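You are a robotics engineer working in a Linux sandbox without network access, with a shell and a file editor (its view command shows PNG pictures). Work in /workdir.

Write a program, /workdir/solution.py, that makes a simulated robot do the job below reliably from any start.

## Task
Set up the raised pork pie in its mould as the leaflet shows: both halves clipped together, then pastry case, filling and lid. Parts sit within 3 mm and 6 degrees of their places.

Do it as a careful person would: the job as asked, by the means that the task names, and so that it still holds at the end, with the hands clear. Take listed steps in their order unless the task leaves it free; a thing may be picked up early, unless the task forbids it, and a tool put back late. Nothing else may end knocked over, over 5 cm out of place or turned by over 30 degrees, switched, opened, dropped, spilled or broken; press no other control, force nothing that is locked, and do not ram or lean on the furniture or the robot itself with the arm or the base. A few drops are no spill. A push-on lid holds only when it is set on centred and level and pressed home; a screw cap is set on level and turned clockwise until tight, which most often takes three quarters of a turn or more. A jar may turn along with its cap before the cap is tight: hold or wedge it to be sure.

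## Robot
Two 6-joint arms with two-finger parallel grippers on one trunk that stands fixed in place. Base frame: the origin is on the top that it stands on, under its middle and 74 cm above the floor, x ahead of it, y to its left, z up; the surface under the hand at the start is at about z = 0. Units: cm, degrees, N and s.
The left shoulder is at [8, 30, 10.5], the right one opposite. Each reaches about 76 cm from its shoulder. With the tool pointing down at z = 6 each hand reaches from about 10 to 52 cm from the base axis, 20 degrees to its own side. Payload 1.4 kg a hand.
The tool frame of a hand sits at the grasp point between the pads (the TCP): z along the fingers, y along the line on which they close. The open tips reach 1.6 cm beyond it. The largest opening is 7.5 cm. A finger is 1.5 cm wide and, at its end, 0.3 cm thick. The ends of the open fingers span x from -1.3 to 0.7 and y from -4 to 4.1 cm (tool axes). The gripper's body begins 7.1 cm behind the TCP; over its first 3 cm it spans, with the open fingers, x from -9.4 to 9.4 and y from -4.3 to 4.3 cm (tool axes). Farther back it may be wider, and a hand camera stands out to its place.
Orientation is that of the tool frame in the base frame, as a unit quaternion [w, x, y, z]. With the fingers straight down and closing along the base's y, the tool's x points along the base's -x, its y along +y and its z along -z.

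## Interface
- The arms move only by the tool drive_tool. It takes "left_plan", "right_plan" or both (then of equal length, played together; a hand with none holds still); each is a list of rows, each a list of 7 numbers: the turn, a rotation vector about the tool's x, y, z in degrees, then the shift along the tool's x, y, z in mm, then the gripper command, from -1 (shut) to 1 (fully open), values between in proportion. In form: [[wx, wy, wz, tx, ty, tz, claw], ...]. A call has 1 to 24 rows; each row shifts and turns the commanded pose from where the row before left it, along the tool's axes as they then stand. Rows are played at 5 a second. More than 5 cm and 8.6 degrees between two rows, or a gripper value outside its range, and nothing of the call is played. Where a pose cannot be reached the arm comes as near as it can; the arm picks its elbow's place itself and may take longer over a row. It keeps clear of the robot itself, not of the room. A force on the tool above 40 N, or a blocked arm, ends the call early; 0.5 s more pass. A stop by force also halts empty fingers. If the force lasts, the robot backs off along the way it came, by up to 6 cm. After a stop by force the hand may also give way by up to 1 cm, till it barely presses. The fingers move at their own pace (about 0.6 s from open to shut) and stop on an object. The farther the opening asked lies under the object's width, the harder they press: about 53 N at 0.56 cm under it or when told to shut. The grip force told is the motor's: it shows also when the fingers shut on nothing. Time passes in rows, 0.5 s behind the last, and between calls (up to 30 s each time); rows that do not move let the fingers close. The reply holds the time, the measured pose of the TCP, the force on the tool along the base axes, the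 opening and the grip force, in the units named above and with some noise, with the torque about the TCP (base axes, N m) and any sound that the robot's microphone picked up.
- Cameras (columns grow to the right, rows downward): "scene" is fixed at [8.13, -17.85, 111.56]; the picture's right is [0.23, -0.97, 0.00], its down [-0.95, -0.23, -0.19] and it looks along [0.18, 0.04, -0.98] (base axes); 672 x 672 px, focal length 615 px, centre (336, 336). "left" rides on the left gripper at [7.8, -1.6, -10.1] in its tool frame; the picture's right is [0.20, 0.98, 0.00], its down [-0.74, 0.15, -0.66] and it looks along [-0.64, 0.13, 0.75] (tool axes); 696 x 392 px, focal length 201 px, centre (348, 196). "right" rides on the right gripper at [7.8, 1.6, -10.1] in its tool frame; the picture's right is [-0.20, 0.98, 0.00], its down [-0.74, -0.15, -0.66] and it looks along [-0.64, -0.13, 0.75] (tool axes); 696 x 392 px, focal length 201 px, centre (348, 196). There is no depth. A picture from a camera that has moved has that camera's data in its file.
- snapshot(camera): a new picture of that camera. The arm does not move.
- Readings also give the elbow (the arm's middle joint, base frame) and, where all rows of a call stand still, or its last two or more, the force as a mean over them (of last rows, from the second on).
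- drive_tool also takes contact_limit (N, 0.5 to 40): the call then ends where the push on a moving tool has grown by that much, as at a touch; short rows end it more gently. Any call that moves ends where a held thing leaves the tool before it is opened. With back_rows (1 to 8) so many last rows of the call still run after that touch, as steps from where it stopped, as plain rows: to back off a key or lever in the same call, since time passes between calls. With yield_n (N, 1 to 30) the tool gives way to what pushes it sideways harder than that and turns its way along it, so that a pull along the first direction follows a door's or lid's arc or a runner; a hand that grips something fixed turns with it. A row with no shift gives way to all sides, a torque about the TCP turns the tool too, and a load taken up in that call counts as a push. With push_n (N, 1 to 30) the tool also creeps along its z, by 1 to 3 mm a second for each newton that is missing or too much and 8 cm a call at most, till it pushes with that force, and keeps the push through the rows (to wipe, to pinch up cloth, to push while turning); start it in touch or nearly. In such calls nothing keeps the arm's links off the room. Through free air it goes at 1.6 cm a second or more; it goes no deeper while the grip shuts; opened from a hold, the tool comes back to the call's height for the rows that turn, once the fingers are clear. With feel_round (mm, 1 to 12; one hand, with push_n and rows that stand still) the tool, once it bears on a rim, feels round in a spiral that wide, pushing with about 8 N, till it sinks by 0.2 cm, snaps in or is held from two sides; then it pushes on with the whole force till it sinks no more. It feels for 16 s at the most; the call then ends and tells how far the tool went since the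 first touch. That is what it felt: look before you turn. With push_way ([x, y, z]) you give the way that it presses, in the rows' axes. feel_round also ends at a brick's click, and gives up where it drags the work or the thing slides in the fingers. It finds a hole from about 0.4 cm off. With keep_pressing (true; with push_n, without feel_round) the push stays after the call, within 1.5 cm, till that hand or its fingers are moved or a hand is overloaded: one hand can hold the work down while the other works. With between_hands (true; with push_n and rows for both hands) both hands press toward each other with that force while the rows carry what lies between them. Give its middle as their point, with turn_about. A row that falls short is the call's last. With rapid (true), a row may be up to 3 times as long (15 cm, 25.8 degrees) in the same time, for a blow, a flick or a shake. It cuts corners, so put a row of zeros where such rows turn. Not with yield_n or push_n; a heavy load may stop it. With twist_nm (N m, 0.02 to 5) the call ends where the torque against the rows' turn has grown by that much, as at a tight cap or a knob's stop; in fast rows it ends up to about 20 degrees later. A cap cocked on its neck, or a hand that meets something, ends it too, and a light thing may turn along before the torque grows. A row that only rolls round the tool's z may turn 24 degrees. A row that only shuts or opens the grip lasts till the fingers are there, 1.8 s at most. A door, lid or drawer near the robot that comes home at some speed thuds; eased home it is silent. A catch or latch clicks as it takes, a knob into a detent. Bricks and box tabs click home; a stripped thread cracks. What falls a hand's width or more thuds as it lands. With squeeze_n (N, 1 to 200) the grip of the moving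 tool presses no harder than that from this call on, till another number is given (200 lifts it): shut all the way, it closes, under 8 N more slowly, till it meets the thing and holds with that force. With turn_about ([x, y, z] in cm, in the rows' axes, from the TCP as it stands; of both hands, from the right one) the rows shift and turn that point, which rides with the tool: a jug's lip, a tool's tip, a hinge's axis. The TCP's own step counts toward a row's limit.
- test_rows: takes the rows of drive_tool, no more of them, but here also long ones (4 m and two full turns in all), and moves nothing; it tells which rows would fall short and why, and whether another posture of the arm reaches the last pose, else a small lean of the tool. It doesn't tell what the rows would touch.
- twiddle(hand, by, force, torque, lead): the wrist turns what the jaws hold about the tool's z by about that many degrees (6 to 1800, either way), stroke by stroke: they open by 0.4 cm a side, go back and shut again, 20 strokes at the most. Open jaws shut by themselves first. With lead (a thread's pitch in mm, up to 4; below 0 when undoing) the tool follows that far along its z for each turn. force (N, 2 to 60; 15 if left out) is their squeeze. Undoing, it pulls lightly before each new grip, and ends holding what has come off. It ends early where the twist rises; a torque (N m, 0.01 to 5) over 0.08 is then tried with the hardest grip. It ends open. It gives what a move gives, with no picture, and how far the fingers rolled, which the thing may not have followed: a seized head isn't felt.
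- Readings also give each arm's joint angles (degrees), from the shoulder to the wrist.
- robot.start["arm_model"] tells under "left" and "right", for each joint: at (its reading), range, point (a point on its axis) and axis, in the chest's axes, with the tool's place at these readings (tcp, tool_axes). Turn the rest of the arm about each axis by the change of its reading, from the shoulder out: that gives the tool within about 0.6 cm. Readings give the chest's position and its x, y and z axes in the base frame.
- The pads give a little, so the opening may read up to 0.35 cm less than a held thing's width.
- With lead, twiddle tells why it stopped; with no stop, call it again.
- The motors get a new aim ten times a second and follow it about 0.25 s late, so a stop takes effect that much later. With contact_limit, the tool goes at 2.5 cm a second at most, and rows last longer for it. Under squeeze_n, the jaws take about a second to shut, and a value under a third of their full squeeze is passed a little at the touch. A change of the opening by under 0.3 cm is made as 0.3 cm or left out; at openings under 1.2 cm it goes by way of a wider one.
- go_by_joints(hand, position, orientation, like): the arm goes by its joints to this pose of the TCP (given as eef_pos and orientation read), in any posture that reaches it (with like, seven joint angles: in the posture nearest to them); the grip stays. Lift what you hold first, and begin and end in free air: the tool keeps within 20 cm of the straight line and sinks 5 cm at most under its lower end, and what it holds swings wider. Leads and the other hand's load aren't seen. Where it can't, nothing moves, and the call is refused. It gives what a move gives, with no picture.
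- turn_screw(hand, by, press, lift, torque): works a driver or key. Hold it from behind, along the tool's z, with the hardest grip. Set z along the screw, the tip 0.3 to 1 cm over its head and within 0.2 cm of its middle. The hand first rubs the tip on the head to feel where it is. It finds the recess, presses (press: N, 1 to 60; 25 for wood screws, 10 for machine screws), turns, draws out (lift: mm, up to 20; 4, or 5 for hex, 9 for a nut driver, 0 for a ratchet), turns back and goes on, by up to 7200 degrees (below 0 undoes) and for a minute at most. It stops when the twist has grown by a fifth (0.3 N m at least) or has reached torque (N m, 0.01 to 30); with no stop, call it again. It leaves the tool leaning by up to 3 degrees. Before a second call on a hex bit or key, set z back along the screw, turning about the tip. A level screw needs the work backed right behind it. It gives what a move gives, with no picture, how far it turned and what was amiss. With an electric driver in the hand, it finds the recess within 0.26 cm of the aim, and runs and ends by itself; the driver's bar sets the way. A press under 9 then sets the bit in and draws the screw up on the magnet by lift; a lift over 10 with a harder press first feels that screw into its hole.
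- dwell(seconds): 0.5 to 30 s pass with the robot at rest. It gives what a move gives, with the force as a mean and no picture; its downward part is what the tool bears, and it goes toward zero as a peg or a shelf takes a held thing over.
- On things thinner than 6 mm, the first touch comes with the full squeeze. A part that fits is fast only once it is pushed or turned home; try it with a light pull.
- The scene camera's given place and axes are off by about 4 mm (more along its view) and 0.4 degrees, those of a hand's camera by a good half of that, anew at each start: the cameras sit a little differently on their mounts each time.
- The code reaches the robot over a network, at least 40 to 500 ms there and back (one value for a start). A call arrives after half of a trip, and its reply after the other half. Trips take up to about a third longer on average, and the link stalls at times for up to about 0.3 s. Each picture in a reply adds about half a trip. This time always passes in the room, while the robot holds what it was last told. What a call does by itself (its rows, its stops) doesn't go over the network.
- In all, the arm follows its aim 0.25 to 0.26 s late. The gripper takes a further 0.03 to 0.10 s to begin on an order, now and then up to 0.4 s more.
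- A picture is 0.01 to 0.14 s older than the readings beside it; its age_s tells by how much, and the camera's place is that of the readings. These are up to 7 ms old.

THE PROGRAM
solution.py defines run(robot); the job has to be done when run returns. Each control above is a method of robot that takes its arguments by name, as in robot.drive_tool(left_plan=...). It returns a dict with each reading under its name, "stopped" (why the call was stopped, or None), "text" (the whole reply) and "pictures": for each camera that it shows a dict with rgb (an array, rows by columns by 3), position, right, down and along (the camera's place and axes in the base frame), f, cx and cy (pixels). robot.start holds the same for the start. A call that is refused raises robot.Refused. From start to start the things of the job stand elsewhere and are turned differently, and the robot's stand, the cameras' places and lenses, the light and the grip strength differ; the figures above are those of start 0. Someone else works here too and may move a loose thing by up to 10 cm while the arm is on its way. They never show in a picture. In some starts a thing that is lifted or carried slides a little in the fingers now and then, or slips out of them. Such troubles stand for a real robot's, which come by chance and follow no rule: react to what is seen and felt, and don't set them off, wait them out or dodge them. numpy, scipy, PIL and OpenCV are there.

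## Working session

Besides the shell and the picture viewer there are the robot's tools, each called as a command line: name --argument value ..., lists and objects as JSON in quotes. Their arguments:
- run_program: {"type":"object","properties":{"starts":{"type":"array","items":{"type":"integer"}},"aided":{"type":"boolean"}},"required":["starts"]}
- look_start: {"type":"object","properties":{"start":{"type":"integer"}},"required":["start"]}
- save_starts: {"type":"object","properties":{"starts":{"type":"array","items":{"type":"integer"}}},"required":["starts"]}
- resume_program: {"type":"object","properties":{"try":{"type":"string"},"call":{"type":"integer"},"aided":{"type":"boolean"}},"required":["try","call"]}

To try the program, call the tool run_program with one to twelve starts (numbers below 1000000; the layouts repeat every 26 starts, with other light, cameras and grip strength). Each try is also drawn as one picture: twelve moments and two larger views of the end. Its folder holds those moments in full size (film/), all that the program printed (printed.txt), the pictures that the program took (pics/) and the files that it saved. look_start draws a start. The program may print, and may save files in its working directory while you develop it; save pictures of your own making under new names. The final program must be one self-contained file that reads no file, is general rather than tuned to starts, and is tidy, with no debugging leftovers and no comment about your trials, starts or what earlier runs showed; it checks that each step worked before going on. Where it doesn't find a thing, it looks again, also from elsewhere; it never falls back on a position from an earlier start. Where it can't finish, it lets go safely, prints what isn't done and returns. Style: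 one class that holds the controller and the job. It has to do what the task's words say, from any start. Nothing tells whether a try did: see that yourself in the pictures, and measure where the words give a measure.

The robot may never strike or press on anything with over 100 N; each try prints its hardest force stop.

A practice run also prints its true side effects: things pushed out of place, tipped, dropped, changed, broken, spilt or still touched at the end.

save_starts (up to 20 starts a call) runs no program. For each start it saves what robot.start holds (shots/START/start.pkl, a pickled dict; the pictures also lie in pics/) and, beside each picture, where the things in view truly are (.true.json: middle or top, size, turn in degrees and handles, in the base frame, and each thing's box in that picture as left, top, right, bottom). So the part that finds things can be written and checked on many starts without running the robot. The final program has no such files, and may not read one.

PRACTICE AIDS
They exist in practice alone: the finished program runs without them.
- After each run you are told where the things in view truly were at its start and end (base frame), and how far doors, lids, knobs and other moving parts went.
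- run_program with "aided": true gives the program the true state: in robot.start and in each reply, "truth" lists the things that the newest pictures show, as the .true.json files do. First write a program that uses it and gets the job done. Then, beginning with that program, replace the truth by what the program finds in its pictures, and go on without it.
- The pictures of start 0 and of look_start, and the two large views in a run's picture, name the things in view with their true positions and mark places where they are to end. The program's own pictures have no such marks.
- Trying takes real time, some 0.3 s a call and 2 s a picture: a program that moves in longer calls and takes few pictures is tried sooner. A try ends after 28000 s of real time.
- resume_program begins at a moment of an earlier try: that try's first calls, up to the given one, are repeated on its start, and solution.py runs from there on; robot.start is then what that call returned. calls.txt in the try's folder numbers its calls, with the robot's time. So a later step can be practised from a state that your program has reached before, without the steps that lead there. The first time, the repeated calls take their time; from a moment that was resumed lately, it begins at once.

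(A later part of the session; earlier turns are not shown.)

```bash
cd /workdir && cat src/c_vision.py src/d_see.py
```

```text
# ---------------------------------------------------------------- pictures

def white_balance(rgb):
    """Gains that make the light, nearly colourless parts of a picture grey."""
    pixels = rgb[::4, ::4].reshape(-1, 3).astype(np.float32)
    bright = pixels.max(1)
    pale = pixels[(bright > 70) & (bright < 245) & (pixels.min(1) > 0.65 * bright)]
    gains = np.median(pale.mean(1, keepdims=True) / pale, axis=0) if len(pale) > 50 else np.ones(3)
    return gains.astype(np.float32)


def view_of(picture, gains):
    """A picture with its camera. `riders` (camera's frame) and `blockers` hide what is behind."""
    pose = frame(picture['position'])
    u, _, w = np.linalg.svd(np.array([picture['right'], picture['down'], picture['along']]).T)
    pose[:3, :3] = u @ w
    image = cv2.GaussianBlur(picture['rgb'].astype(np.float32) * gains, (0, 0), 0.6)
    return Record(pose=pose, focal=picture['f'], image=image, riders=[], blockers=[],
                  centre=np.array([picture['cx'], picture['cy']]) - 0.5)


def pixels_of(view, points):
    """Where points of the camera's frame lie in the picture."""
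    return points[..., :2] / np.maximum(points[..., 2:], 0.5) * view.focal + view.centre


def sample(image, pixels):
    pixels = pixels.astype(np.float32)
    return cv2.remap(image, pixels[..., 0], pixels[..., 1], cv2.INTER_LINEAR,
                     borderMode=cv2.BORDER_REPLICATE)


def hidden_by(mesh, pose, points):
    """Which points lie behind the mesh; both are given in the camera's frame."""
    hidden = np.zeros(len(points), bool)
    near = norm(np.cross(unit(points), apply(pose, mesh.middle))) < mesh.radius
    if near.any():
        facing = mesh.normals @ inv(pose)[:3, 3] - mesh.levels > 1e-3
        triangles = apply(pose, mesh.corners)[mesh.faces[facing]]
        shares = np.linalg.inv(triangles.transpose(0, 2, 1)).reshape(-1, 3) @ points[near].T
        shares = shares.reshape(len(triangles), 3, near.sum())
        behind = shares.sum(1) > 1 + 0.12 / norm(points[near])
        hidden[near] = ((shares.min(1) > 0) & behind).any(0)
    return hidden


def in_sight(view, points, blockers):
    """Which points of the room show in the picture."""
    to_camera = inv(view.pose)
    points = apply(to_camera, points)
    pixels = pixels_of(view, points)
    limits = np.array(view.image.shape[1::-1]) - 4
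    shown = (points[:, 2] > 2) & (pixels > 3).all(1) & (pixels < limits).all(1)
    for mesh, pose in view.riders + [(mesh, to_camera @ pose) for mesh, pose in blockers]:
        shown[shown] = ~hidden_by(mesh, pose, points[shown])
    return shown


def outline(view, mesh, pose, step=3.0):
    """Points, `step` pixels apart, and directions along the edges that face the camera."""
    eye = apply(inv(pose), view.pose[:3, 3])
    facing = (mesh.normals @ eye > mesh.levels)[mesh.sides]
    drawn = facing[:, 0] != facing[:, 1]
    if not mesh.rim_only:
        drawn |= mesh.sharp & facing.any(1)
    starts, ends = mesh.corners[mesh.edges[drawn]].transpose(1, 0, 2)
    lengths = norm(ends - starts) * view.focal / np.maximum(norm((starts + ends) / 2 - eye), 8)
    along = np.r_[0, np.cumsum(lengths)]
    marks = np.arange(step / 2, along[-1], step)
    edge = np.searchsorted(along, marks) - 1
    points = starts[edge] + ((marks - along[edge]) / lengths[edge])[:, None] * (ends - starts)[edge]
    directions = unit(ends - starts)[edge]
    outward = mesh.normals[mesh.sides[drawn]].sum(1)[edge]
    directions[(np.cross(points - eye, directions) * outward).sum(1) < 0] *= -1
    unhidden = ~hidden_by(mesh, inv(view.pose) @ pose, apply(inv(view.pose) @ pose, points))
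    return points[unhidden], directions[unhidden]


def edge_normals(view, pose, points, directions):
    """The outline's points in the camera's frame, and its outward normals in the picture."""
    pose = inv(view.pose) @ pose
    points = apply(pose, points)
    return points, unit(np.cross(points, directions @ pose[:3, :3].T)[:, :2])


def nearest_edges(view, pixels, normals, reach, cue):
    """How far along each normal the best edge lies, and how clear it is (0 to 1)."""
    steps = np.arange(-2 * reach - 3, 2 * reach + 3.01, 0.5)
    line = pixels[:, None] + steps[:, None] * normals[:, None]
    aside = normals[:, None, ::-1] * (1, -1)
    colours = sum(sample(view.image, line + side * aside) for side in (-1, 0, 1)) / 3
    slope = norm(colours[:, 2:] - colours[:, :-2])
    before, here, after = slope[:, 2:-4], slope[:, 3:-3], slope[:, 4:-2]
    clarity = here / (here + 8) * ((here >= before) & (here > after) & (here > 2.5))
    if cue:
        clarity = clarity * cue(colours[:, :-8], colours[:, 8:])
    steps = steps[4:-4]
    best = np.arange(len(pixels)), (clarity * np.exp(-0.5 * (steps / reach) ** 2)).argmax(1)
    curve = np.minimum(before[best] - 2 * here[best] + after[best], -1e-3)
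    between = np.clip(0.25 * (before[best] - after[best]) / curve, -0.25, 0.25)
    return steps[best[1]] + between, clarity[best]


def body(mesh, pose, doubt, pivot=None, start=None):
    """An unknown pose: `doubt` is its spread along and about the axes of the pivot frame."""
    if pivot is None:
        pivot = frame(apply(pose, mesh.middle))
    return Record(mesh=mesh, guess=pose, pose=pose if start is None else start, pivot=pivot,
                  weight=1 / np.square(doubt), support=0.0, shown=0.0)


def pixel_rates(view, mover, points, normals):
    """How far the points move along the normals for each cm and degree of the mover."""
    to_pivot = inv(mover.pivot) @ view.pose
    rates = np.c_[normals, -(normals * points[:, :2]).sum(1) / points[:, 2]]
    rates = rates * (view.focal / points[:, 2:]) @ to_pivot[:3, :3].T
    return np.c_[rates, np.radians(np.cross(apply(to_pivot, points), rates))]


def fit(view, bodies, reaches, camera=None):
    """Moves the bodies, and the camera if it is given as one, till outlines and edges agree.

    Each body is left with its `support` by edges and the share of its outline that is `shown`.
    """
    movers = bodies + ([camera] if camera else [])
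    weights = np.concatenate([mover.weight for mover in movers])
    for turn, reach in enumerate(reaches):
        if turn % 3 == 0:
            for one in bodies:
                points, directions = outline(view, one.mesh, one.pose)
                others = [(other.mesh, other.pose) for other in bodies if other is not one]
                shown = in_sight(view, apply(one.pose, points), view.blockers + others)
                one.outline = points[shown], directions[shown]
                one.shown, one.support = shown.sum() / max(len(shown), 1), 0.0
        seen, rates, offsets, clarities = [], [], [], []
        for index, one in enumerate(bodies):
            if len(one.outline[0]) < 4:
                continue
            points, normals = edge_normals(view, one.pose, *one.outline)
            offset, clarity = nearest_edges(view, pixels_of(view, points), normals, reach,
                                            one.mesh.cue)
            rate = np.zeros((len(points), len(weights)))
            rate[:, 6 * index:6 * index + 6] = pixel_rates(view, one, points, normals)
            if camera:
                rate[:, -6:] = -pixel_rates(view, camera, points, normals)
            seen.append(one)
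            rates.append(rate)
            offsets.append(offset)
            clarities.append(clarity)
        if not seen:
            return
        rate, offset, clarity = (np.concatenate(rows) for rows in (rates, offsets, clarities))
        strays = [inv(mover.pivot) @ mover.pose @ inv(mover.guess) @ mover.pivot for mover in movers]
        stray = np.concatenate([np.r_[pose[:3, 3], rotvec(pose)] for pose in strays])
        step = np.zeros(len(weights))
        for scale in (1, 0.6, 0.4):
            trust = clarity / (reach * (1 + ((offset - rate @ step) / (scale * reach)) ** 2)) ** 2
            step = np.linalg.solve((rate.T * trust) @ rate + np.diag(weights),
                                   (rate.T * trust) @ offset - weights * stray)
        for mover, move in zip(movers, step.reshape(-1, 6)):
            mover.pose = mover.pivot @ frame(move[:3], move[3:]) @ inv(mover.pivot) @ mover.pose
        if camera:
            view.pose = camera.pose
        for one, rate, offset, clarity in zip(seen, rates, offsets, clarities):
            one.support = np.mean(clarity * np.exp(-0.5 * ((offset - rate @ step) / 0.7) ** 2))


def tint_share(view, kind, pose):
    """How much of what shows of a thing at this pose has its colour."""
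    points = apply(pose, kind.mesh.middle + 0.92 * (kind.points[::7] - kind.mesh.middle))
    points = points[in_sight(view, points, view.blockers)]
    if not len(points):
        return 0.0
    pixels = pixels_of(view, apply(inv(view.pose), points))
    return float(kind.tint(sample(view.image, pixels[None])).mean())


def unexplained(view, known, board):
    """A mask of the picture without the known things and the board's border."""
    mask = np.ones(view.image.shape[:2], np.float32)
    to_camera = inv(view.pose)
    for mesh, pose in view.riders + [(mesh, to_camera @ pose) for mesh, pose in known]:
        corners = apply(pose, mesh.corners)
        if corners[:, 2].min() > 1:
            hull = cv2.convexHull(pixels_of(view, corners).round().astype(np.int32))
            cv2.fillConvexPoly(mask, hull, 0)
    border = apply(to_camera @ board, outline(view, BOARD_ROUGH, board, step=1.5)[0])
    for pixel in pixels_of(view, border[border[:, 2] > 1]).round().astype(int).tolist():
        cv2.circle(mask, pixel, 1, 0, -1)
    return cv2.erode(mask, np.ones((3, 3)))


def edge_maps(view, mask, blur):
    """How clear the edges are in each of eight directions."""
    dx, dy = (cv2.Sobel(view.image, cv2.CV_32F, *order) / 8 for order in ((1, 0), (0, 1)))
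    slopes = np.array([norm(dx * math.cos(angle) + dy * math.sin(angle))
                       for angle in np.arange(8) * math.pi / 8])
    strongest = slopes.max(0) + 1e-6
    clarity = ramp(slopes / strongest, 0.75, 0.97) * ramp(strongest, 2, 16) ** 0.7 * mask
    return np.array([cv2.GaussianBlur(layer, (0, 0), blur) for layer in clarity.astype(np.float32)])


def likely_poses(view, kind, spots, mask, ground, count):
    """The poses near the spots, standing or lying, that best explain edges and colours."""
    to_camera = inv(view.pose)
    scale = view.focal / norm(np.mean(spots, axis=0) - view.pose[:3, 3])
    edges = edge_maps(view, mask, blur=max(1.0, 0.22 * scale))
    tint = kind.tint(view.image) * mask
    limits = np.array(tint.shape[::-1]) - 1

    def lookup(points, offsets):
        pixels = pixels_of(view, points + (offsets @ to_camera[:3, :3].T)[:, None])
        return tuple(np.clip(pixels.round().astype(int), 0, limits).transpose(2, 0, 1)[::-1])

    promise = (cv2.GaussianBlur(edges.sum(0), (0, 0), 2 * scale)
               * cv2.GaussianBlur(tint, (0, 0), 2 * scale))
    promise = promise[lookup(apply(to_camera, [(0, 0, 3)]), spots)][:, 0]
    edges -= 0.7 * edges.mean(0)
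    grid = np.array([(x, y, 0) for x in np.arange(-1.8, 2, 0.4) for y in np.arange(-1.8, 2, 0.4)])
    inner = kind.points[::len(kind.points) // 25]
    rests = [(np.eye(4), 360 // len(kind.twins))]
    if kind.lying is not None:
        rests.append((kind.lying, 180))
    found = []
    for spot, (rest, span) in itertools.product(spots[np.argsort(-promise)[:4 * count]], rests):
        rest = rest @ frame(-kind.mesh.middle)
        rest = shift(z=-apply(rest, kind.mesh.corners)[:, 2].min()) @ rest
        offsets = grid + np.outer(ground(spot + grid) - spot[2], (0, 0, 1))
        for yaw in range(0, span, 10):
            pose = frame(spot, (0, 0, yaw)) @ rest
            points, normals = edge_normals(view, pose, *outline(view, kind.mesh, pose, 0.6 * scale))
            layers = np.round(np.arctan2(*normals.T[::-1]) * 8 / math.pi).astype(int) % 8
            scores = edges[(layers, *lookup(points, offsets))].sum(1) / max(len(points), 1)
            scores *= 0.1 + tint[lookup(apply(to_camera @ pose, inner), offsets)].mean(1)
            found.append((scores.max(), frame(offsets[scores.argmax()]) @ pose))
    best = []
    for _, pose in sorted(found, key=lambda entry: -entry[0]):
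        if all(gap > 1.5 or angle > 25 for gap, angle in (apart(pose, other) for other in best)):
            best.append(pose)
            if len(best) == count:
                break
    return best


def best_fit(view, kind, guesses, doubt):
    """The guess that fits the picture best, refined, with a `rating` between 0 and 1."""
    scale = view.focal / norm(guesses[0][:3, 3] - view.pose[:3, 3])
    reaches = np.maximum(1, doubt[0] * scale * np.array([1, 0.7, 0.5, 0.35, 0.25, 0.15, 0, 0]))
    bodies = [body(kind.mesh, guess, doubt) for guess in guesses]
    for one in bodies:
        fit(view, [one], reaches)
        one.rating = (one.support * min(1, one.shown / 0.6)
                      * min(1, tint_share(view, kind, one.pose) / kind.tinted))
    return max(bodies, key=lambda one: one.rating)


# ---------------------------------------------------------------- the job

PEGS = [shift(-13, -9.5, BOARD_TOP), shift(13, -9.5, BOARD_TOP)]  # on the board, as the clips stand
LID_REST = shift(20, -0.5, BOARD_TOP + 0.8)
BOARD_POINTS = np.vstack([surface_points(solid(*pieces), spacing) for spacing, pieces in [
    (0.5, [block(x - 0.4, x + 0.4, -9.8, -9.2, 1.5, 3.5) for x in (-13, 13)]),
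    (0.8, [[oval(3.6, 2.2, z, 12) + (20, -0.5, 0) for z in (1.5, 2.3)]]),
    (0.8, [block(-28, 28, y, y + 0.01, 1.49, 1.5) for y in (-14, 14)]),
    (0.8, [block(x, x + 0.01, -14, 14, 1.49, 1.5) for x in (-28, 28)])]])
POLE_POINTS, FOOT_POINTS, LINK_POINTS = (surface_points(cover, 2.0)
                                         for cover in (POLE, FOOT_COVER, LINK_COVER))
PLATE, BOSS = 0.4, 0.3  # thickness of the base's plate, and of the boss on it
CLIP_OUT = 6.15  # from the mould's middle to a clip's
ROUGH = (0.6, 0.6, 0.3, 5, 5, 8)  # spreads of a pose: cm along and degrees about x, y, z
CLOSE = (0.3, 0.3, 0.2, 3, 3, 4)
FLAT = (0.3, 0.3, 0.01, 0.05, 0.05, 3)
WIDE = (0.6, 0.6, 0.01, 0.05, 0.05, 5)
SURE = 0.3  # the rating from which a thing counts as seen


class Setback(Exception):
    """A step did not work; the job looks again and goes on from what it finds."""


class PieMaker:
    """Drives the two arms and does the job."""

    def __init__(self, robot):
        self.robot = robot
        self.gains = {camera: white_balance(picture['rgb'])
                      for camera, picture in robot.start['pictures'].items()}
        self.hands = [self.new_hand(side) for side in ('right', 'left')]
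        self.board = None
        self.base = Record(kind=BASE, pose=None, placed=False)
        self.parts = [Record(kind=sort, pose=None, placed=False)
                      for sort in (HALF, HALF, CLIP, CLIP, CASE, FILLING, LID)]

    def new_hand(self, side):
        """An arm's state. True joints = read + offset; read joints settle at aim + sag."""
        start = self.robot.start
        hand = Record(side=side, arm=arm_geometry(start, side), offset=np.zeros(6), sag=np.zeros(6),
                      opening=7.5, part=None, mounts=[], last_look=np.full(6, np.inf))
        self.take_readings(hand, start)
        hand.aim = hand.read.copy()
        camera = view_of(start['pictures'][side], self.gains[side])
        hand.mount = hand.given_mount = inv(hand.pose) @ camera.pose
        return hand

    def take_readings(self, hand, reply):
        pose = frame(reply[hand.side + '_eef_pos'])
        pose[:3, :3] = Rotation.from_quat(np.roll(reply[hand.side + '_orientation'], -1)).as_matrix()
        hand.read = joints_for(hand.arm, pose)
        hand.pose = tool_at(hand.arm, hand.read + hand.offset)
        hand.width = reply[hand.side + '_gripper_width']
        hand.force = np.array(reply[hand.side + '_force'])

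    # ------------------------------------------------------------ seeing

    def snapshot(self, camera):
        return view_of(self.robot.snapshot(camera=camera)['pictures'][camera], self.gains[camera])

    def ground(self, points):
        """Height of the board or the table under each point."""
        over_board = (np.abs(apply(inv(self.board), points)[..., :2]) < (28, 14)).all(-1)
        return over_board * BOARD_TOP

    def standing(self, leave_out=()):
        """The parts that are known and not in a hand."""
        return [part for part in [self.base] + self.parts if part.pose is not None
                and not any(part is other for other in [*leave_out, *(h.part for h in self.hands)])]

    def robot_covers(self, looking=None):
        """Rough shapes of the arms and the camera's pole, for what they hide."""
        covers = [(POLE, np.eye(4))]
        for hand in self.hands:
            upper, fore, _, tool = links_at(hand.arm, hand.read + hand.offset)
            covers += [(FOOT_COVER, frame(hand.arm.foot)), (LINK_COVER, upper)]
            if hand is not looking:
                covers += [(LINK_COVER, fore)] + [(m, tool @ at) for m, at in self.hand_covers(hand)]
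        return covers

    @staticmethod
    def hand_covers(hand):
        return [(HAND_COVER, np.eye(4))] + [(FINGER_COVER, shift(y=side * (hand.width / 2 + 0.15)))
                                            for side in (1, -1)]

    def focus(self, view, parts):
        """Lets all but these parts count as hiding what is behind them."""
        view.blockers = view.covers + [(part.kind.mesh, part.pose) for part in self.standing(parts)]

    def find_board(self, view):
        """The red board's pose from a picture, or None."""
        red = cv2.morphologyEx((is_red(view.image) > 0.9).astype(np.uint8), cv2.MORPH_OPEN,
                               np.ones((7, 7)))
        count, labels, stats, _ = cv2.connectedComponentsWithStats(red)
        if count < 2:
            return None
        areas = stats[1:, cv2.CC_STAT_AREA]
        rows, columns = np.nonzero(np.isin(labels, 1 + np.flatnonzero(areas > 0.06 * areas.max())))
        rays = np.c_[(np.c_[columns, rows] - view.centre) / view.focal, np.ones(len(rows))]
        rays = rays @ view.pose[:3, :3].T
        points = view.pose[:3, 3] + rays * (BOARD_TOP - view.pose[2, 3]) / rays[:, 2:]
        centre, size, angle = cv2.minAreaRect(points[:, :2].astype(np.float32))
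        angle = (angle + 90 * (size[0] < size[1])) % 180 - 180
        guesses = [frame((*centre, 0), (0, 0, angle + turn)) @ shift(x=x, y=y) for turn in (0, -4, 4)
                   for x in (0, max(size) / 2 - 28, 28 - max(size) / 2)
                   for y in (0, min(size) / 2 - 14, 14 - min(size) / 2)]
        bodies = [body(BOARD_ROUGH, guess, (3, 3, 1, 0.3, 0.3, 5)) for guess in guesses]
        for one in bodies:
            fit(view, [one], (8, 6, 4, 3, 2, 1.5))
        best = max(bodies, key=lambda one: one.support)
        return levelled(best.pose, 0) if best.support > 0.25 else None

    def register(self, view, camera, unsure, parts=(), doubt=FLAT):
        """Corrects the camera's pose by the board, and fits these parts along with it."""
        fixed = np.full(6, 1e-3)
        self.focus(view, [self.base] if self.base.pose is not None else [])
        reaches = np.maximum(2.5, unsure * np.array([16, 12, 9, 6, 4, 3]))
        fit(view, [body(BOARD_ROUGH, self.board, fixed)], reaches, camera)
        self.focus(view, parts)
        board = body(BOARD, self.board, fixed)
        fit(view, [board], (2, 1.5, 1), camera)
        bodies = [body(part.kind.mesh, part.pose, doubt) for part in parts]
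        if bodies:
            fit(view, [board] + bodies, (3, 2, 1.5, 1, 1, 1), camera)
        return board, bodies

    def scene_view(self):
        view = self.snapshot('scene')
        view.blockers = view.covers = self.robot_covers()
        if self.board is None:
            self.board = self.find_board(view)
        if self.board is None:
            raise Setback('the board is not in sight')
        self.register(view, body(BOARD, view.pose, (0.7, 0.7, 0.7, 0.5, 0.5, 0.5), view.pose), 0.4)
        return view

    def tipped_over_edge(self, sort, pose):
        """The poses that a standing thing would have if it had tipped over the board's edge."""
        poses = []
        for turn, edge in ((0, 28), (90, 14), (180, 28), (270, 14)):
            hinge = self.board @ spin(z=turn) @ shift(x=edge, z=BOARD_TOP)
            level = inv(hinge) @ levelled(pose, BOARD_TOP)
            out = apply(level, sort.mesh.corners)[:, 0]
            if tilt(pose) < 30 and out.max() > 2.5 and out.min() < 0.5 and abs(level[1, 3]) < 46 - edge:
                angle = math.degrees(math.asin(BOARD_TOP / out.max()))
                poses += [hinge @ shift(x=x) @ spin(y=angle) @ level for x in (0, -1.2)]
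        return poses

    def search(self, view, part, centre, radius):
        """Looks for a part all round a point; gives its best fit, or None."""
        steps = np.arange(-radius, radius + 1, 4.0)
        spots = np.array([(centre[0] + x, centre[1] + y, 0) for x in steps for y in steps])
        spots[:, 2] = self.ground(spots)
        spots = spots[(spots[:, 0] > 8) & (apply(inv(self.board), spots)[:, 1] < 17)]
        self.focus(view, [part])
        spots = spots[in_sight(view, spots + (0, 0, 3), view.covers)]
        if not len(spots):
            return None
        mask = unexplained(view, view.blockers, self.board)
        guesses = likely_poses(view, part.kind, spots, mask, self.ground, 8 if radius > 8 else 4)
        guesses += [pose for guess in guesses for pose in self.tipped_over_edge(part.kind, guess)]
        return best_fit(view, part.kind, guesses, ROUGH)

    def first_guess(self, part):
        """Where the board has a place for a part, else None."""
        if part.kind is CLIP:
            return self.board @ PEGS[part is self.parts[3]]
        if part.kind is LID:
            return self.board @ LID_REST
        return self.board @ shift(z=BOARD_TOP) if part.kind is BASE else None

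    def take_stock(self, view):
        """Checks every loose part in a picture, and searches for those that are missing."""
        loose = [part for part in [self.base] + self.parts[::-1] if not part.placed]
        for part in loose:
            guess = part.pose if part.pose is not None else self.first_guess(part)
            if guess is None:
                continue
            self.focus(view, [part])
            found = best_fit(view, part.kind, [guess], CLOSE)
            if found.rating >= SURE:
                if part.pose is None or apart(part.pose, found.pose)[0] > 0.8:
                    part.pose = found.pose
            elif found.shown > 0.7:
                part.pose = None
        for part in loose:
            if part.pose is None:
                found = self.search(view, part, self.board[:3, 3], 44)
                if found and found.rating >= SURE:
                    part.pose = found.pose

    def look(self, hand, watched=(), doubt=FLAT):
        """Takes a picture from a hand, and updates the hand, what it holds and the watched parts."""
        view = self.snapshot(hand.side)
        view.pose = hand.pose @ hand.mount
        view.covers = self.robot_covers(looking=hand)
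        if hand.part is None and hand.width > 5 and len(hand.mounts) < 5:
            self.calibrate_mount(hand, view)
        view.riders = [(mesh, inv(hand.mount) @ at) for mesh, at in self.hand_covers(hand)]
        if hand.part:
            self.check_hold(hand, view)
            view.riders.append((hand.part.kind.mesh, inv(hand.mount) @ hand.hold))
        unsure = 0.25 + 0.75 * ramp(np.abs(hand.read - hand.last_look).max(), 3, 40)
        camera = body(BOARD, view.pose, unsure * np.array([1, 1, 1, 3.5, 3.5, 3.5]),
                      hand.pose @ shift(z=-13))
        board, bodies = self.register(view, camera, unsure, watched, doubt)
        hand.pose = view.pose @ inv(hand.mount)
        hand.offset = joints_for(hand.arm, hand.pose) - hand.read
        if board.support > SURE:
            hand.last_look = hand.read
        for part, found in zip(watched, bodies):
            part.support, part.shown = found.support, found.shown
            if found.support > 0.25 and found.shown > 0.15:
                part.pose = found.pose
        return view

    def calibrate_mount(self, hand, view):
        """Finds where the camera sits on the hand from the outlines of the open fingers."""
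        view.pose = hand.given_mount
        fingers = [body(FINGERS[side], shift(y=side * hand.width / 2), np.full(6, 1e-3))
                   for side in (1, -1)]
        view.blockers = [(HAND_COVER, shift(z=1.9))]
        fit(view, fingers, (4, 3, 2, 1.5, 1, 1),
            body(BOARD, view.pose, (0.15, 0.1, 0.3, 0.1, 0.1, 0.1), view.pose))
        if min(finger.support for finger in fingers) > 0.4:
            hand.mounts.append(view.pose[:3, 3])
            hand.mount = hand.given_mount.copy()
            hand.mount[:3, 3] = np.median(hand.mounts, axis=0)
        view.pose = hand.pose @ hand.mount

    def check_hold(self, hand, view):
        """Measures how the part sits in the fingers, where it may have slid."""
        sort = hand.part.kind
        pads = hand.pose @ shift(x=-0.5, z=0.8)
        view.blockers = []
        held = body(sort.mesh, hand.pose @ hand.grasp, (0.1, 0.07, 0.1, 1.2, 1.2, 1.2), pads,
                    start=hand.pose @ hand.hold)
        fit(view, [held], (3, 2, 1.5, 1, 1, 1))
        if held.support < 0.88 * hand.hold_support:
            for drop, ahead, swing in itertools.product((0, 0.5, 1), (-0.4, 0, 0.4), (0, -12, 12)):
                guess = pads @ frame((ahead, 0, drop), (0, swing, 0)) @ inv(pads) @ held.guess
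                slid = body(sort.mesh, guess, (0.3, 0.1, 0.3, 2, 6, 2), pads)
                fit(view, [slid], (4, 3, 2, 1.5, 1, 1))
                if slid.support > 1.12 * held.support or (slid.support > held.support
                                                          and held.pivot is not pads):
                    held, held.pivot = slid, None
            if held.pivot is None:
                hand.grasp = inv(hand.pose) @ held.pose
        if held.support < 0.2:
            raise Setback(f'the {sort.name} is not in the fingers')
        hand.hold, hand.hold_support = inv(hand.pose) @ held.pose, held.support

    def inspect(self, hand, part):
        """Finds a part in a close picture, also if it has been moved."""
        view = self.look(hand)
        self.focus(view, [part])
        guesses = [part.pose] + self.tipped_over_edge(part.kind, part.pose)
        found = best_fit(view, part.kind, guesses, ROUGH)
        for radius, enough in ((4, 0.6), (12, 0.4)):
            if found.rating < enough:
                other = self.search(view, part, part.pose[:3, 3], radius)
                if other and other.rating > 1.1 * found.rating:
                    found = other
        if found.rating < SURE:
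            part.pose = None
            raise Setback(f'the {part.kind.name} is not where it was')
        part.pose = found.pose
        return found
```

```bash
cd /workdir && cat src/e_move.py src/f_plan.py src/g_job.py
```

```text
    # ------------------------------------------------------------ moving

    def play(self, hand, aims, **options):
        """Drives a hand through joint aims, a row for each."""
        claw = hand.opening / 3.75 - 1
        poses = [tool_at(hand.arm, aim) for aim in [hand.aim, *aims]]
        steps = [inv(before) @ after for before, after in zip(poses, poses[1:])]
        rows = [[*rotvec(step).tolist(), *(10 * step[:3, 3]).tolist(), claw] for step in steps]
        for first in range(0, len(rows), 24):
            try:
                reply = self.robot.drive_tool(**{hand.side + '_plan': rows[first:first + 24]},
                                              **options)
            except self.robot.Refused as refusal:
                raise Setback(f'a move was refused: {refusal}') from None
            hand.aim = aims[min(first + 24, len(aims)) - 1]
            for each in self.hands:
                self.take_readings(each, reply)
            if reply['stopped']:
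                hand.aim = hand.read - hand.sag
                raise Setback(f'a move was stopped: {reply["stopped"]}')

    def glide(self, hand, *goals, pace=2.5):
        """Moves the tool through poses at about `pace` cm a row, leading each joint's friction."""
        aims, start = [], hand.pose
        for goal in goals:
            turn = joints_for(hand.arm, goal) - joints_for(hand.arm, start)
            distance, angle = apart(start, goal)
            count = 1 + math.ceil(max(distance / pace, max(angle, *np.abs(turn)) / 1.7 / pace))
            even = np.arange(1, count + 1) / count
            lead = FRICTION * np.tanh(turn / 0.4)
            for pose in poses_between(hand.arm, start, goal, even - 0.05 * np.sin(math.tau * even)):
                aims.append(joints_for(hand.arm, pose) - hand.offset - hand.sag + lead)
            start = goal
        self.play(hand, self.in_small_steps(hand, aims + [aims[-1], aims[-1] - 0.5 * lead]))

    @staticmethod
    def in_small_steps(hand, aims):
        """The aims with others put between them, so that no row is too long."""
        steps, last = [], hand.aim
        for aim in aims:
            distance, angle = apart(tool_at(hand.arm, last), tool_at(hand.arm, aim))
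            count = 1 + int(max(distance / 4.4, angle / 7.6))
            steps += [last + (aim - last) * (i + 1) / count for i in range(count)]
            last = aim
        return steps

    @staticmethod
    def misses(hand, pose, goal):
        """Weighted errors of the tool at what matters: the held part's foot, or the fingertips."""
        if hand.part:
            long, wide, _ = hand.part.kind.mesh.size / 2
            middle = hand.part.kind.mesh.middle * (1, 1, 0)
            points = apply(hand.hold, middle + [(long, 0, 0), (-long, 0, 0), (0, wide, 0),
                                                (0, -wide, 0), (0, 0, 6)])
        else:
            points = [(1.5, 0, 1), (-2.5, 0, 1), (0, 2, 1), (0, -2, 1), (0, 0, -5)]
        weights = np.outer((1, 1, 1, 1, 0.4), (1, 1, 0.45))
        return (apply(goal, points) - apply(pose, points)) * weights

    def settle(self, hand, goal, tolerance):
        """Brings the tool to a near pose by the readings, with as few joints as will do.

        A fading shake of their aims leaves the joints in the middle of their friction.
        """
        shake = np.linspace(3, 1, 14) * (-1.0) ** np.arange(14)
        for _ in range(6):
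            misses = self.misses(hand, hand.pose, goal)
            if norm(misses).max() < tolerance:
                return
            joints = hand.read + hand.offset
            rates = np.array([self.misses(hand, hand.pose, tool_at(hand.arm, joints + 0.1 * one))
                              for one in np.eye(6)]).reshape(6, -1).T * 10
            choices = sorted((used for size in range(1, 7)
                              for used in itertools.combinations(range(6), size)),
                             key=lambda used: sum((3, 2, 3, 1, 1, 0.5)[i] for i in used))
            for used in map(list, choices):
                turn = np.zeros(6)
                turn[used] = np.linalg.lstsq(rates[:, used], misses.ravel(), rcond=None)[0]
                if norm(misses - (rates @ turn).reshape(-1, 3)).max() < 0.6 * tolerance:
                    break
            moving = turn != 0
            aim = np.where(moving, hand.read + turn - hand.sag, hand.aim)
            swing = moving * FRICTION * (1, 1, -1, 1, 1, 1)
            self.play(hand, self.in_small_steps(hand, [aim, *(aim + np.outer(shake, swing)), aim]))
            surprise = moving * (hand.read - aim - hand.sag)
            hand.sag = hand.sag + surprise * np.where(np.abs(surprise) > 0.4, 0.9, 0.5)

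    def set_fingers(self, hand, opening, rows=2, **options):
        hand.opening = min(opening, 7.5)
        self.play(hand, [hand.aim] * rows, **options)

    # ------------------------------------------------------------ keeping clear

    def obstacles(self, hand, leave_out=()):
        """Points on everything that this hand has to keep clear of."""
        clouds = [apply(part.pose, part.kind.points) for part in self.standing(leave_out)]
        clouds += [apply(self.board, BOARD_POINTS), POLE_POINTS]
        for each in self.hands:
            clouds.append(each.arm.foot + FOOT_POINTS)
            if each is not hand:
                *links, tool = links_at(each.arm, each.read + each.offset)
                clouds += [apply(link, LINK_POINTS) for link in links[:2]]
                clouds.append(apply(tool @ shift(x=-1, z=-26), LINK_POINTS * (1.8, 1, 1)))
        return np.vstack(clouds)

    def clearance(self, hand, tool, opening, obstacles):
        """The least gap between the hand and the obstacles, the top and the leaflet behind."""
        low, high = hand_boxes(opening)
        corners = apply(tool, np.vstack([np.where(pick, low, high)
                                         for pick in itertools.product((0, 1), repeat=3)]))
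        along, behind, height = apply(inv(self.board), corners).T
        to_leaflet = (17.2 + 0.36 * height - behind)[np.abs(along) < 28].min(initial=3)
        upper, fore, *_ = links_at(hand.arm, joints_for(hand.arm, tool))
        to_arm = box_gap(low, high, apply(inv(tool) @ upper, LINK_POINTS * (0.7, 0.7, 0.6)))
        return min(box_gap(low, high, apply(inv(tool), obstacles)), to_leaflet, to_arm,
                   (height - self.ground(corners)).min(), norm(fore[:2, 3]) - 9)

    def load_clearance(self, mesh, pose, obstacles):
        """The least gap between a carried part and the obstacles or the top."""
        corners = apply(pose, mesh.corners)
        low, high = mesh.corners.min(0, keepdims=True), mesh.corners.max(0, keepdims=True)
        return min(box_gap(low, high, apply(inv(pose), obstacles)),
                   (corners[:, 2] - self.ground(corners)).min())

    def travel(self, hand, goal):
        """Goes to a pose over the lowest way that is clear."""
        obstacles, arm = self.obstacles(hand), hand.arm

        def raised(pose, height, radius=None):
            pose = shift(z=max(0, height - pose[2, 3])) @ pose
            if radius:
                pose[:2, 3] = arm.foot[:2] + radius * unit((pose[:3, 3] - arm.foot)[:2])
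            return within_reach(arm, pose)

        def is_clear(pose):
            return (slack(arm, pose) >= 0
                    and self.clearance(hand, pose, max(hand.width, hand.opening), obstacles) > 1.2
                    and (not hand.part or self.load_clearance(
                        hand.part.kind.mesh, pose @ hand.hold, obstacles) > 1.2))

        lowest = min(hand.pose[2, 3], goal[2, 3])
        for height, radius in itertools.product(np.arange(lowest, 26, 1.5), (None, 27)):
            way = [raised(hand.pose, height), raised(goal, height)]
            if radius:
                way[1:1] = raised(hand.pose, height, radius), raised(goal, height, radius)
            if all(is_clear(pose) for start, end in zip(way, way[1:]) for pose in poses_between(
                    arm, start, end, np.linspace(0, 1, 3 + int(np.dot(apart(start, end), (0.5, 0.12)))))):
                way = [hand.pose, *way, goal]
                stops = [end for start, end in zip(way, way[1:]) if sum(apart(start, end)) > 0.1]
                if stops:
                    self.glide(hand, *stops, pace=2 if hand.part else 3.5)
                return
        raise Setback('there is no clear way')

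    def park(self, hand):
        """Swings an arm aside, out of the scene camera's view of the board."""
        bearing = math.copysign(100, hand.arm.foot[1])
        goal = frame(hand.arm.foot, (0, 0, bearing)) @ shift(x=27, z=6) @ POINTING_DOWN
        if apart(hand.pose, goal)[0] > 5:
            self.travel(hand, goal)

    # ------------------------------------------------------------ planning

    def placed(self, sort):
        return [part for part in self.parts if part.kind is sort and part.placed]

    def mould(self):
        """The middle of the two halves, on the base."""
        first, second = (inv(self.base.pose) @ half.pose for half in self.placed(HALF))
        turns = [(heading(half) + 90) % 180 - 90 for half in (first, second)]
        middle = (first[:2, 3] + second[:2, 3]) / 2
        return self.base.pose @ frame((*middle, PLATE), (0, 0, np.mean(turns)))

    def seats(self, part):
        """The poses at which a part may end, given the parts that are already in place."""
        sort = part.kind
        others = [other for other in self.placed(sort) if other is not part]
        if sort is HALF and others:
            return [levelled(others[0].pose, self.base.pose[2, 3] + PLATE) @ spin(z=180)]
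        middle, out = {
            HALF.name: lambda: (self.base.pose @ shift(z=PLATE), np.eye(4)),
            CLIP.name: lambda: (self.mould(), shift(x=CLIP_OUT)),
            CASE.name: lambda: (self.mould(), shift(z=BOSS)),
            FILLING.name: lambda: (self.placed(CASE)[0].pose, shift(z=0.5)),
            LID.name: lambda: (self.placed(CASE)[0].pose, shift(z=5.6 - LID.mouth)),
        }[sort.name]()
        seats = [levelled(middle, middle[2, 3]) @ spin(z=turn) @ out for turn in (0, 180)]
        return [seat for seat in seats if all(apart(seat, other.pose)[0] > 3 for other in others)]

    @staticmethod
    def strain(hand, poses, margin):
        """A cost for working near the joints' limits; infinite within the margin of one."""
        least = math.inf
        for pose in poses:
            least = min(least, slack(hand.arm, pose))
            if least < margin:
                return math.inf
        return 25 / (least + 1)

    def seat_strain(self, hand, sort, hold, seat, margin=5):
        heights = (sort.mouth + 0.8, sort.drop)
        return self.strain(hand, (shift(z=up) @ seat @ inv(hold) for up in heights), margin)

    @staticmethod
    def backed_off(tool, distance):
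        """The tool lifted along the faces of its fingers."""
        way = unit(np.array([0, 0, 1]) - tool[2, 1] * tool[:3, 1])
        return frame(distance * way) @ tool

    def takes(self, pose, grips, margin=5, rolls=(0, -7, 7, -14, 14)):
        """The reachable ways to take hold of a part at this pose, the best first."""
        takes = []
        for hand, grip in itertools.product(self.hands, grips):
            for roll in rolls:
                on_part = grip.pose @ frame((0, 0, 1), (roll, 0, 0)) @ shift(z=-1)
                tool = pose @ on_part
                cost = self.strain(hand, (tool, self.backed_off(tool, 2.5)), margin)
                if cost < math.inf:
                    cost += grip.cost + (roll / 3) ** 2
                    takes.append(Record(hand=hand, grip=grip, on_part=on_part, cost=cost))
                    break
        return sorted(takes, key=lambda take: take.cost)

    def has_room(self, hand, tool, opening, obstacles, gap=0.3):
        return all(self.clearance(hand, self.backed_off(tool, up), opening, obstacles) > gap
                   for up in (0, 2.5))

    def ways_to_seat(self, part, pose, margin=5, **choice):
        """The takes from which the part can go straight to a seat, the best first."""
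        sort, seats, ways = part.kind, self.seats(part), []
        for take in self.takes(pose, sort.grips, margin, **choice):
            for seat in seats:
                hold = inv(take.grip.pose)
                cost = take.cost + self.seat_strain(take.hand, sort, hold, seat, margin)
                if cost < math.inf:
                    ways.append(Record(**{**vars(take), 'cost': cost, 'seat': seat}))
        return sorted(ways, key=lambda way: way.cost)

    def free_spots(self, part, obstacles):
        """Places on the board where the part can stand for a while, the roomiest first."""
        spots = apply(self.board, [(x, y, BOARD_TOP) for x in range(-24, 25, 3)
                                   for y in range(-12, 13, 3)])
        upright = obstacles[(obstacles[:, 2] > BOARD_TOP + 0.2) & (obstacles[:, 2] < 12), :2]
        room = np.array([norm(upright - spot[:2]).min() for spot in spots])
        return [spots[i] for i in np.argsort(-room) if room[i] > part.kind.mesh.size[1] / 2 + 1.5]

    def stopovers(self, part, hand, hold, opening):
        """Poses to put a held part down at so that it can then be taken to its seat."""
        sort, obstacles = part.kind, self.obstacles(hand, [part])
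        upright = obstacles[obstacles[:, 2] > BOARD_TOP + 0.2]
        low, high = sort.mesh.corners.min(0, keepdims=True), sort.mesh.corners.max(0, keepdims=True)
        foot = sort.mesh.middle * (1, 1, 0)
        on_its_side = abs(hold[1, 2]) > 0.8
        for spot, yaw in itertools.product(self.free_spots(part, obstacles), range(0, 360, 20)):
            rest = frame(spot, (0, 0, yaw)) @ frame(-foot)
            release = rest
            if on_its_side:
                release = rest @ spin(x=sort.topple)
                release[2, 3] += BOARD_TOP - apply(release, sort.mesh.corners)[:, 2].min()
            tool = release @ inv(hold)
            if (self.strain(hand, (tool, shift(z=2) @ tool), 7) < math.inf
                    and self.ground(apply(rest, sort.mesh.corners * (1.15, 1.3, 1))).all()
                    and box_gap(low, high, apply(inv(rest), upright)) > 1.5
                    and self.has_room(hand, tool, opening, obstacles, 0.5)):
                yield rest, release

    def choose_take(self, part):
        """How to take a part: for its seat if that can be, else for a stopover."""
        sort = part.kind
        obstacles = {hand.side: self.obstacles(hand, [part]) for hand in self.hands}

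        def is_roomy(take, pose, gap=0.3):
            return self.has_room(take.hand, pose @ take.on_part, take.grip.opening,
                                 obstacles[take.hand.side], gap)

        def is_good(way, pose):
            tool = shift(z=sort.drop) @ way.seat @ way.grip.pose
            return is_roomy(way, pose) and self.clearance(
                way.hand, tool, sort.width + 0.8, obstacles[way.hand.side]) > 0.05

        lying = tilt(part.pose) > 55 and sort.lying_grips
        if not lying:
            for way in self.ways_to_seat(part, part.pose):
                if is_good(way, part.pose):
                    return way
        for take in self.takes(part.pose, sort.lying_grips if lying else sort.grips):
            if is_roomy(take, part.pose):
                for rest, release in self.stopovers(part, take.hand, inv(take.grip.pose),
                                                    take.grip.opening):
                    ways = self.ways_to_seat(part, rest, margin=8, rolls=(0,))
                    if any(is_good(way, rest) for way in ways[:4]):
                        take.seat, take.release = None, release
                        return take
        raise Setback(f'the {sort.name} cannot be reached')

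    # ------------------------------------------------------------ handling

    def pick(self, part):
        """Takes a part and lifts it; gives the take that was used."""
        take = self.choose_take(part)
        for _ in range(4):
            hand = take.hand
            for other in self.hands:
                if other is not hand:
                    self.park(other)
            hand.opening = 7.5
            hover = within_reach(hand.arm, self.backed_off(part.pose @ take.on_part, 6))
            self.travel(hand, hover)
            self.inspect(hand, part)
            take = self.choose_take(part)
            gap, angle = apart(hover, self.backed_off(part.pose @ take.on_part, 6))
            if take.hand is hand and gap < 3.5 and angle < 35:
                break
        else:
            raise Setback(f'the {part.kind.name} keeps moving')
        hand.opening = take.grip.opening
        for height, tolerance in ((3, 0.15), (0, 0.15)):
            goal = within_reach(hand.arm, self.backed_off(part.pose @ take.on_part, height), 0)
            self.glide(hand, goal, pace=1.2)
            self.settle(hand, goal, tolerance)
            before = part.pose
            self.look(hand, [part], CLOSE)
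            if part.support < SURE or apart(before, part.pose)[0] > 1:
                raise Setback(f'the {part.kind.name} is not where it was')
        self.settle(hand, part.pose @ take.on_part, 0.15)
        self.close_on(hand, part, take.grip)
        self.glide(hand, within_reach(hand.arm, self.backed_off(hand.pose, 3), 0), pace=0.8)
        self.look(hand)
        return take

    def close_on(self, hand, part, grip):
        """Shuts the fingers, which centre the part between them, and checks their width."""
        sort = part.kind
        off = inv(hand.pose) @ part.pose @ grip.pose
        self.set_fingers(hand, 0, rows=8, squeeze_n=sort.squeeze)
        width = sort.width if any(grip is one for one in sort.grips) else sort.mesh.size[2]
        if not -0.5 < hand.width - width < 0.45:
            raise Setback(f'the fingers missed the {sort.name}')
        hand.part, hand.hold_support = part, 0
        hand.hold = hand.grasp = (frame(off[:3, 3] * (1, 0, 1), rotvec(off) * (0, 1, 0))
                                  @ inv(grip.pose))

    def let_go(self, hand, extra=1.2):
        """Opens the fingers a little round the part."""
        hand.part.pose = hand.pose @ hand.hold
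        self.set_fingers(hand, hand.width + extra, rows=3)
        hand.part = None

    def line_up(self, hand, target, tolerance, watched):
        """Steers the held part to the pose that `target` gives, looking after each move."""
        for _ in range(7):
            self.look(hand, watched)
            goal = target() @ inv(hand.hold)
            miss = norm(self.misses(hand, hand.pose, goal)).max()
            if miss < tolerance:
                return
            if miss > 0.6:
                self.glide(hand, goal, pace=0.8)
            self.settle(hand, goal, 0.8 * tolerance)
        if miss > 3 * tolerance:
            raise Setback(f'the {hand.part.kind.name} cannot be lined up')

    def put_aside(self, hand, release):
        """Puts the held part down on the board, to be taken in another way."""
        part = hand.part
        self.travel(hand, within_reach(hand.arm, shift(z=2) @ release @ inv(hand.hold)))
        self.line_up(hand, lambda: shift(z=0.5) @ release, 0.25, [])
        self.settle(hand, shift(z=0.03) @ release @ inv(hand.hold), 0.07)
        self.let_go(hand)
        if tilt(release) > 5:
            self.glide(hand, hand.pose @ shift(z=-3.5), pace=0.5)
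            part.pose = levelled(release, BOARD_TOP)
        self.glide(hand, within_reach(hand.arm, shift(z=3.5) @ hand.pose), pace=1)

    def seat(self, hand, planned):
        """Puts the held part in its place."""
        part, sort = hand.part, hand.part.kind
        watched = [self.base] + [other for other in self.parts
                                 if other.placed and other.kind in (HALF, CASE)]

        def target(up=0.0, out=0.0):
            seat = min(self.seats(part), key=lambda seat: apart(seat, planned)[1])
            return seat @ shift(y=out, z=up)

        def tool(up=0.0, out=0.0):
            return target(up, out) @ inv(hand.hold)

        out = 0.8 * (sort is HALF)
        self.travel(hand, within_reach(hand.arm, tool(sort.mouth + 1.5, out)))
        self.look(hand, watched, WIDE)
        if sort is HALF:
            self.glide(hand, tool(0.7, out), pace=0.8)
            self.line_up(hand, lambda: target(0.15, 0.4), 0.1, watched)
            self.line_up(hand, lambda: target(0.1, 0.0), 0.06, watched)
        else:
            self.glide(hand, tool(sort.mouth + 0.5), pace=0.8)
            self.line_up(hand, lambda: target(sort.mouth + 0.3), 0.06, watched)
            if sort is not LID:
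                self.glide(hand, tool(sort.mouth - 0.6), pace=0.25)
                self.look(hand, watched)
            self.glide(hand, tool(sort.drop), pace=0.5)
            self.look(hand, watched)
            self.settle(hand, tool(sort.drop), 0.1)
            self.look(hand, watched)
        self.let_go(hand)
        self.glide(hand, within_reach(hand.arm, self.backed_off(hand.pose, 4), 0), pace=1)
        part.pose = target()
        self.look(hand, watched + [part])
        part.placed = True

    # ------------------------------------------------------------ the steps

    def survey(self):
        for hand in self.hands:
            self.park(hand)
        self.take_stock(self.scene_view())

    def run(self):
        self.scene_view()
        self.take_stock(self.scene_view())
        for attempt in range(14):
            todo = [part for part in self.parts if not part.placed]
            if not todo:
                break
            self.survey()
            part = todo[0]
            take = self.pick(part)
            if take.seat is None:
                self.put_aside(take.hand, take.release)
            else:
                self.seat(take.hand, take.seat)
        self.survey()


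def run(robot):
    PieMaker(robot).run()
```

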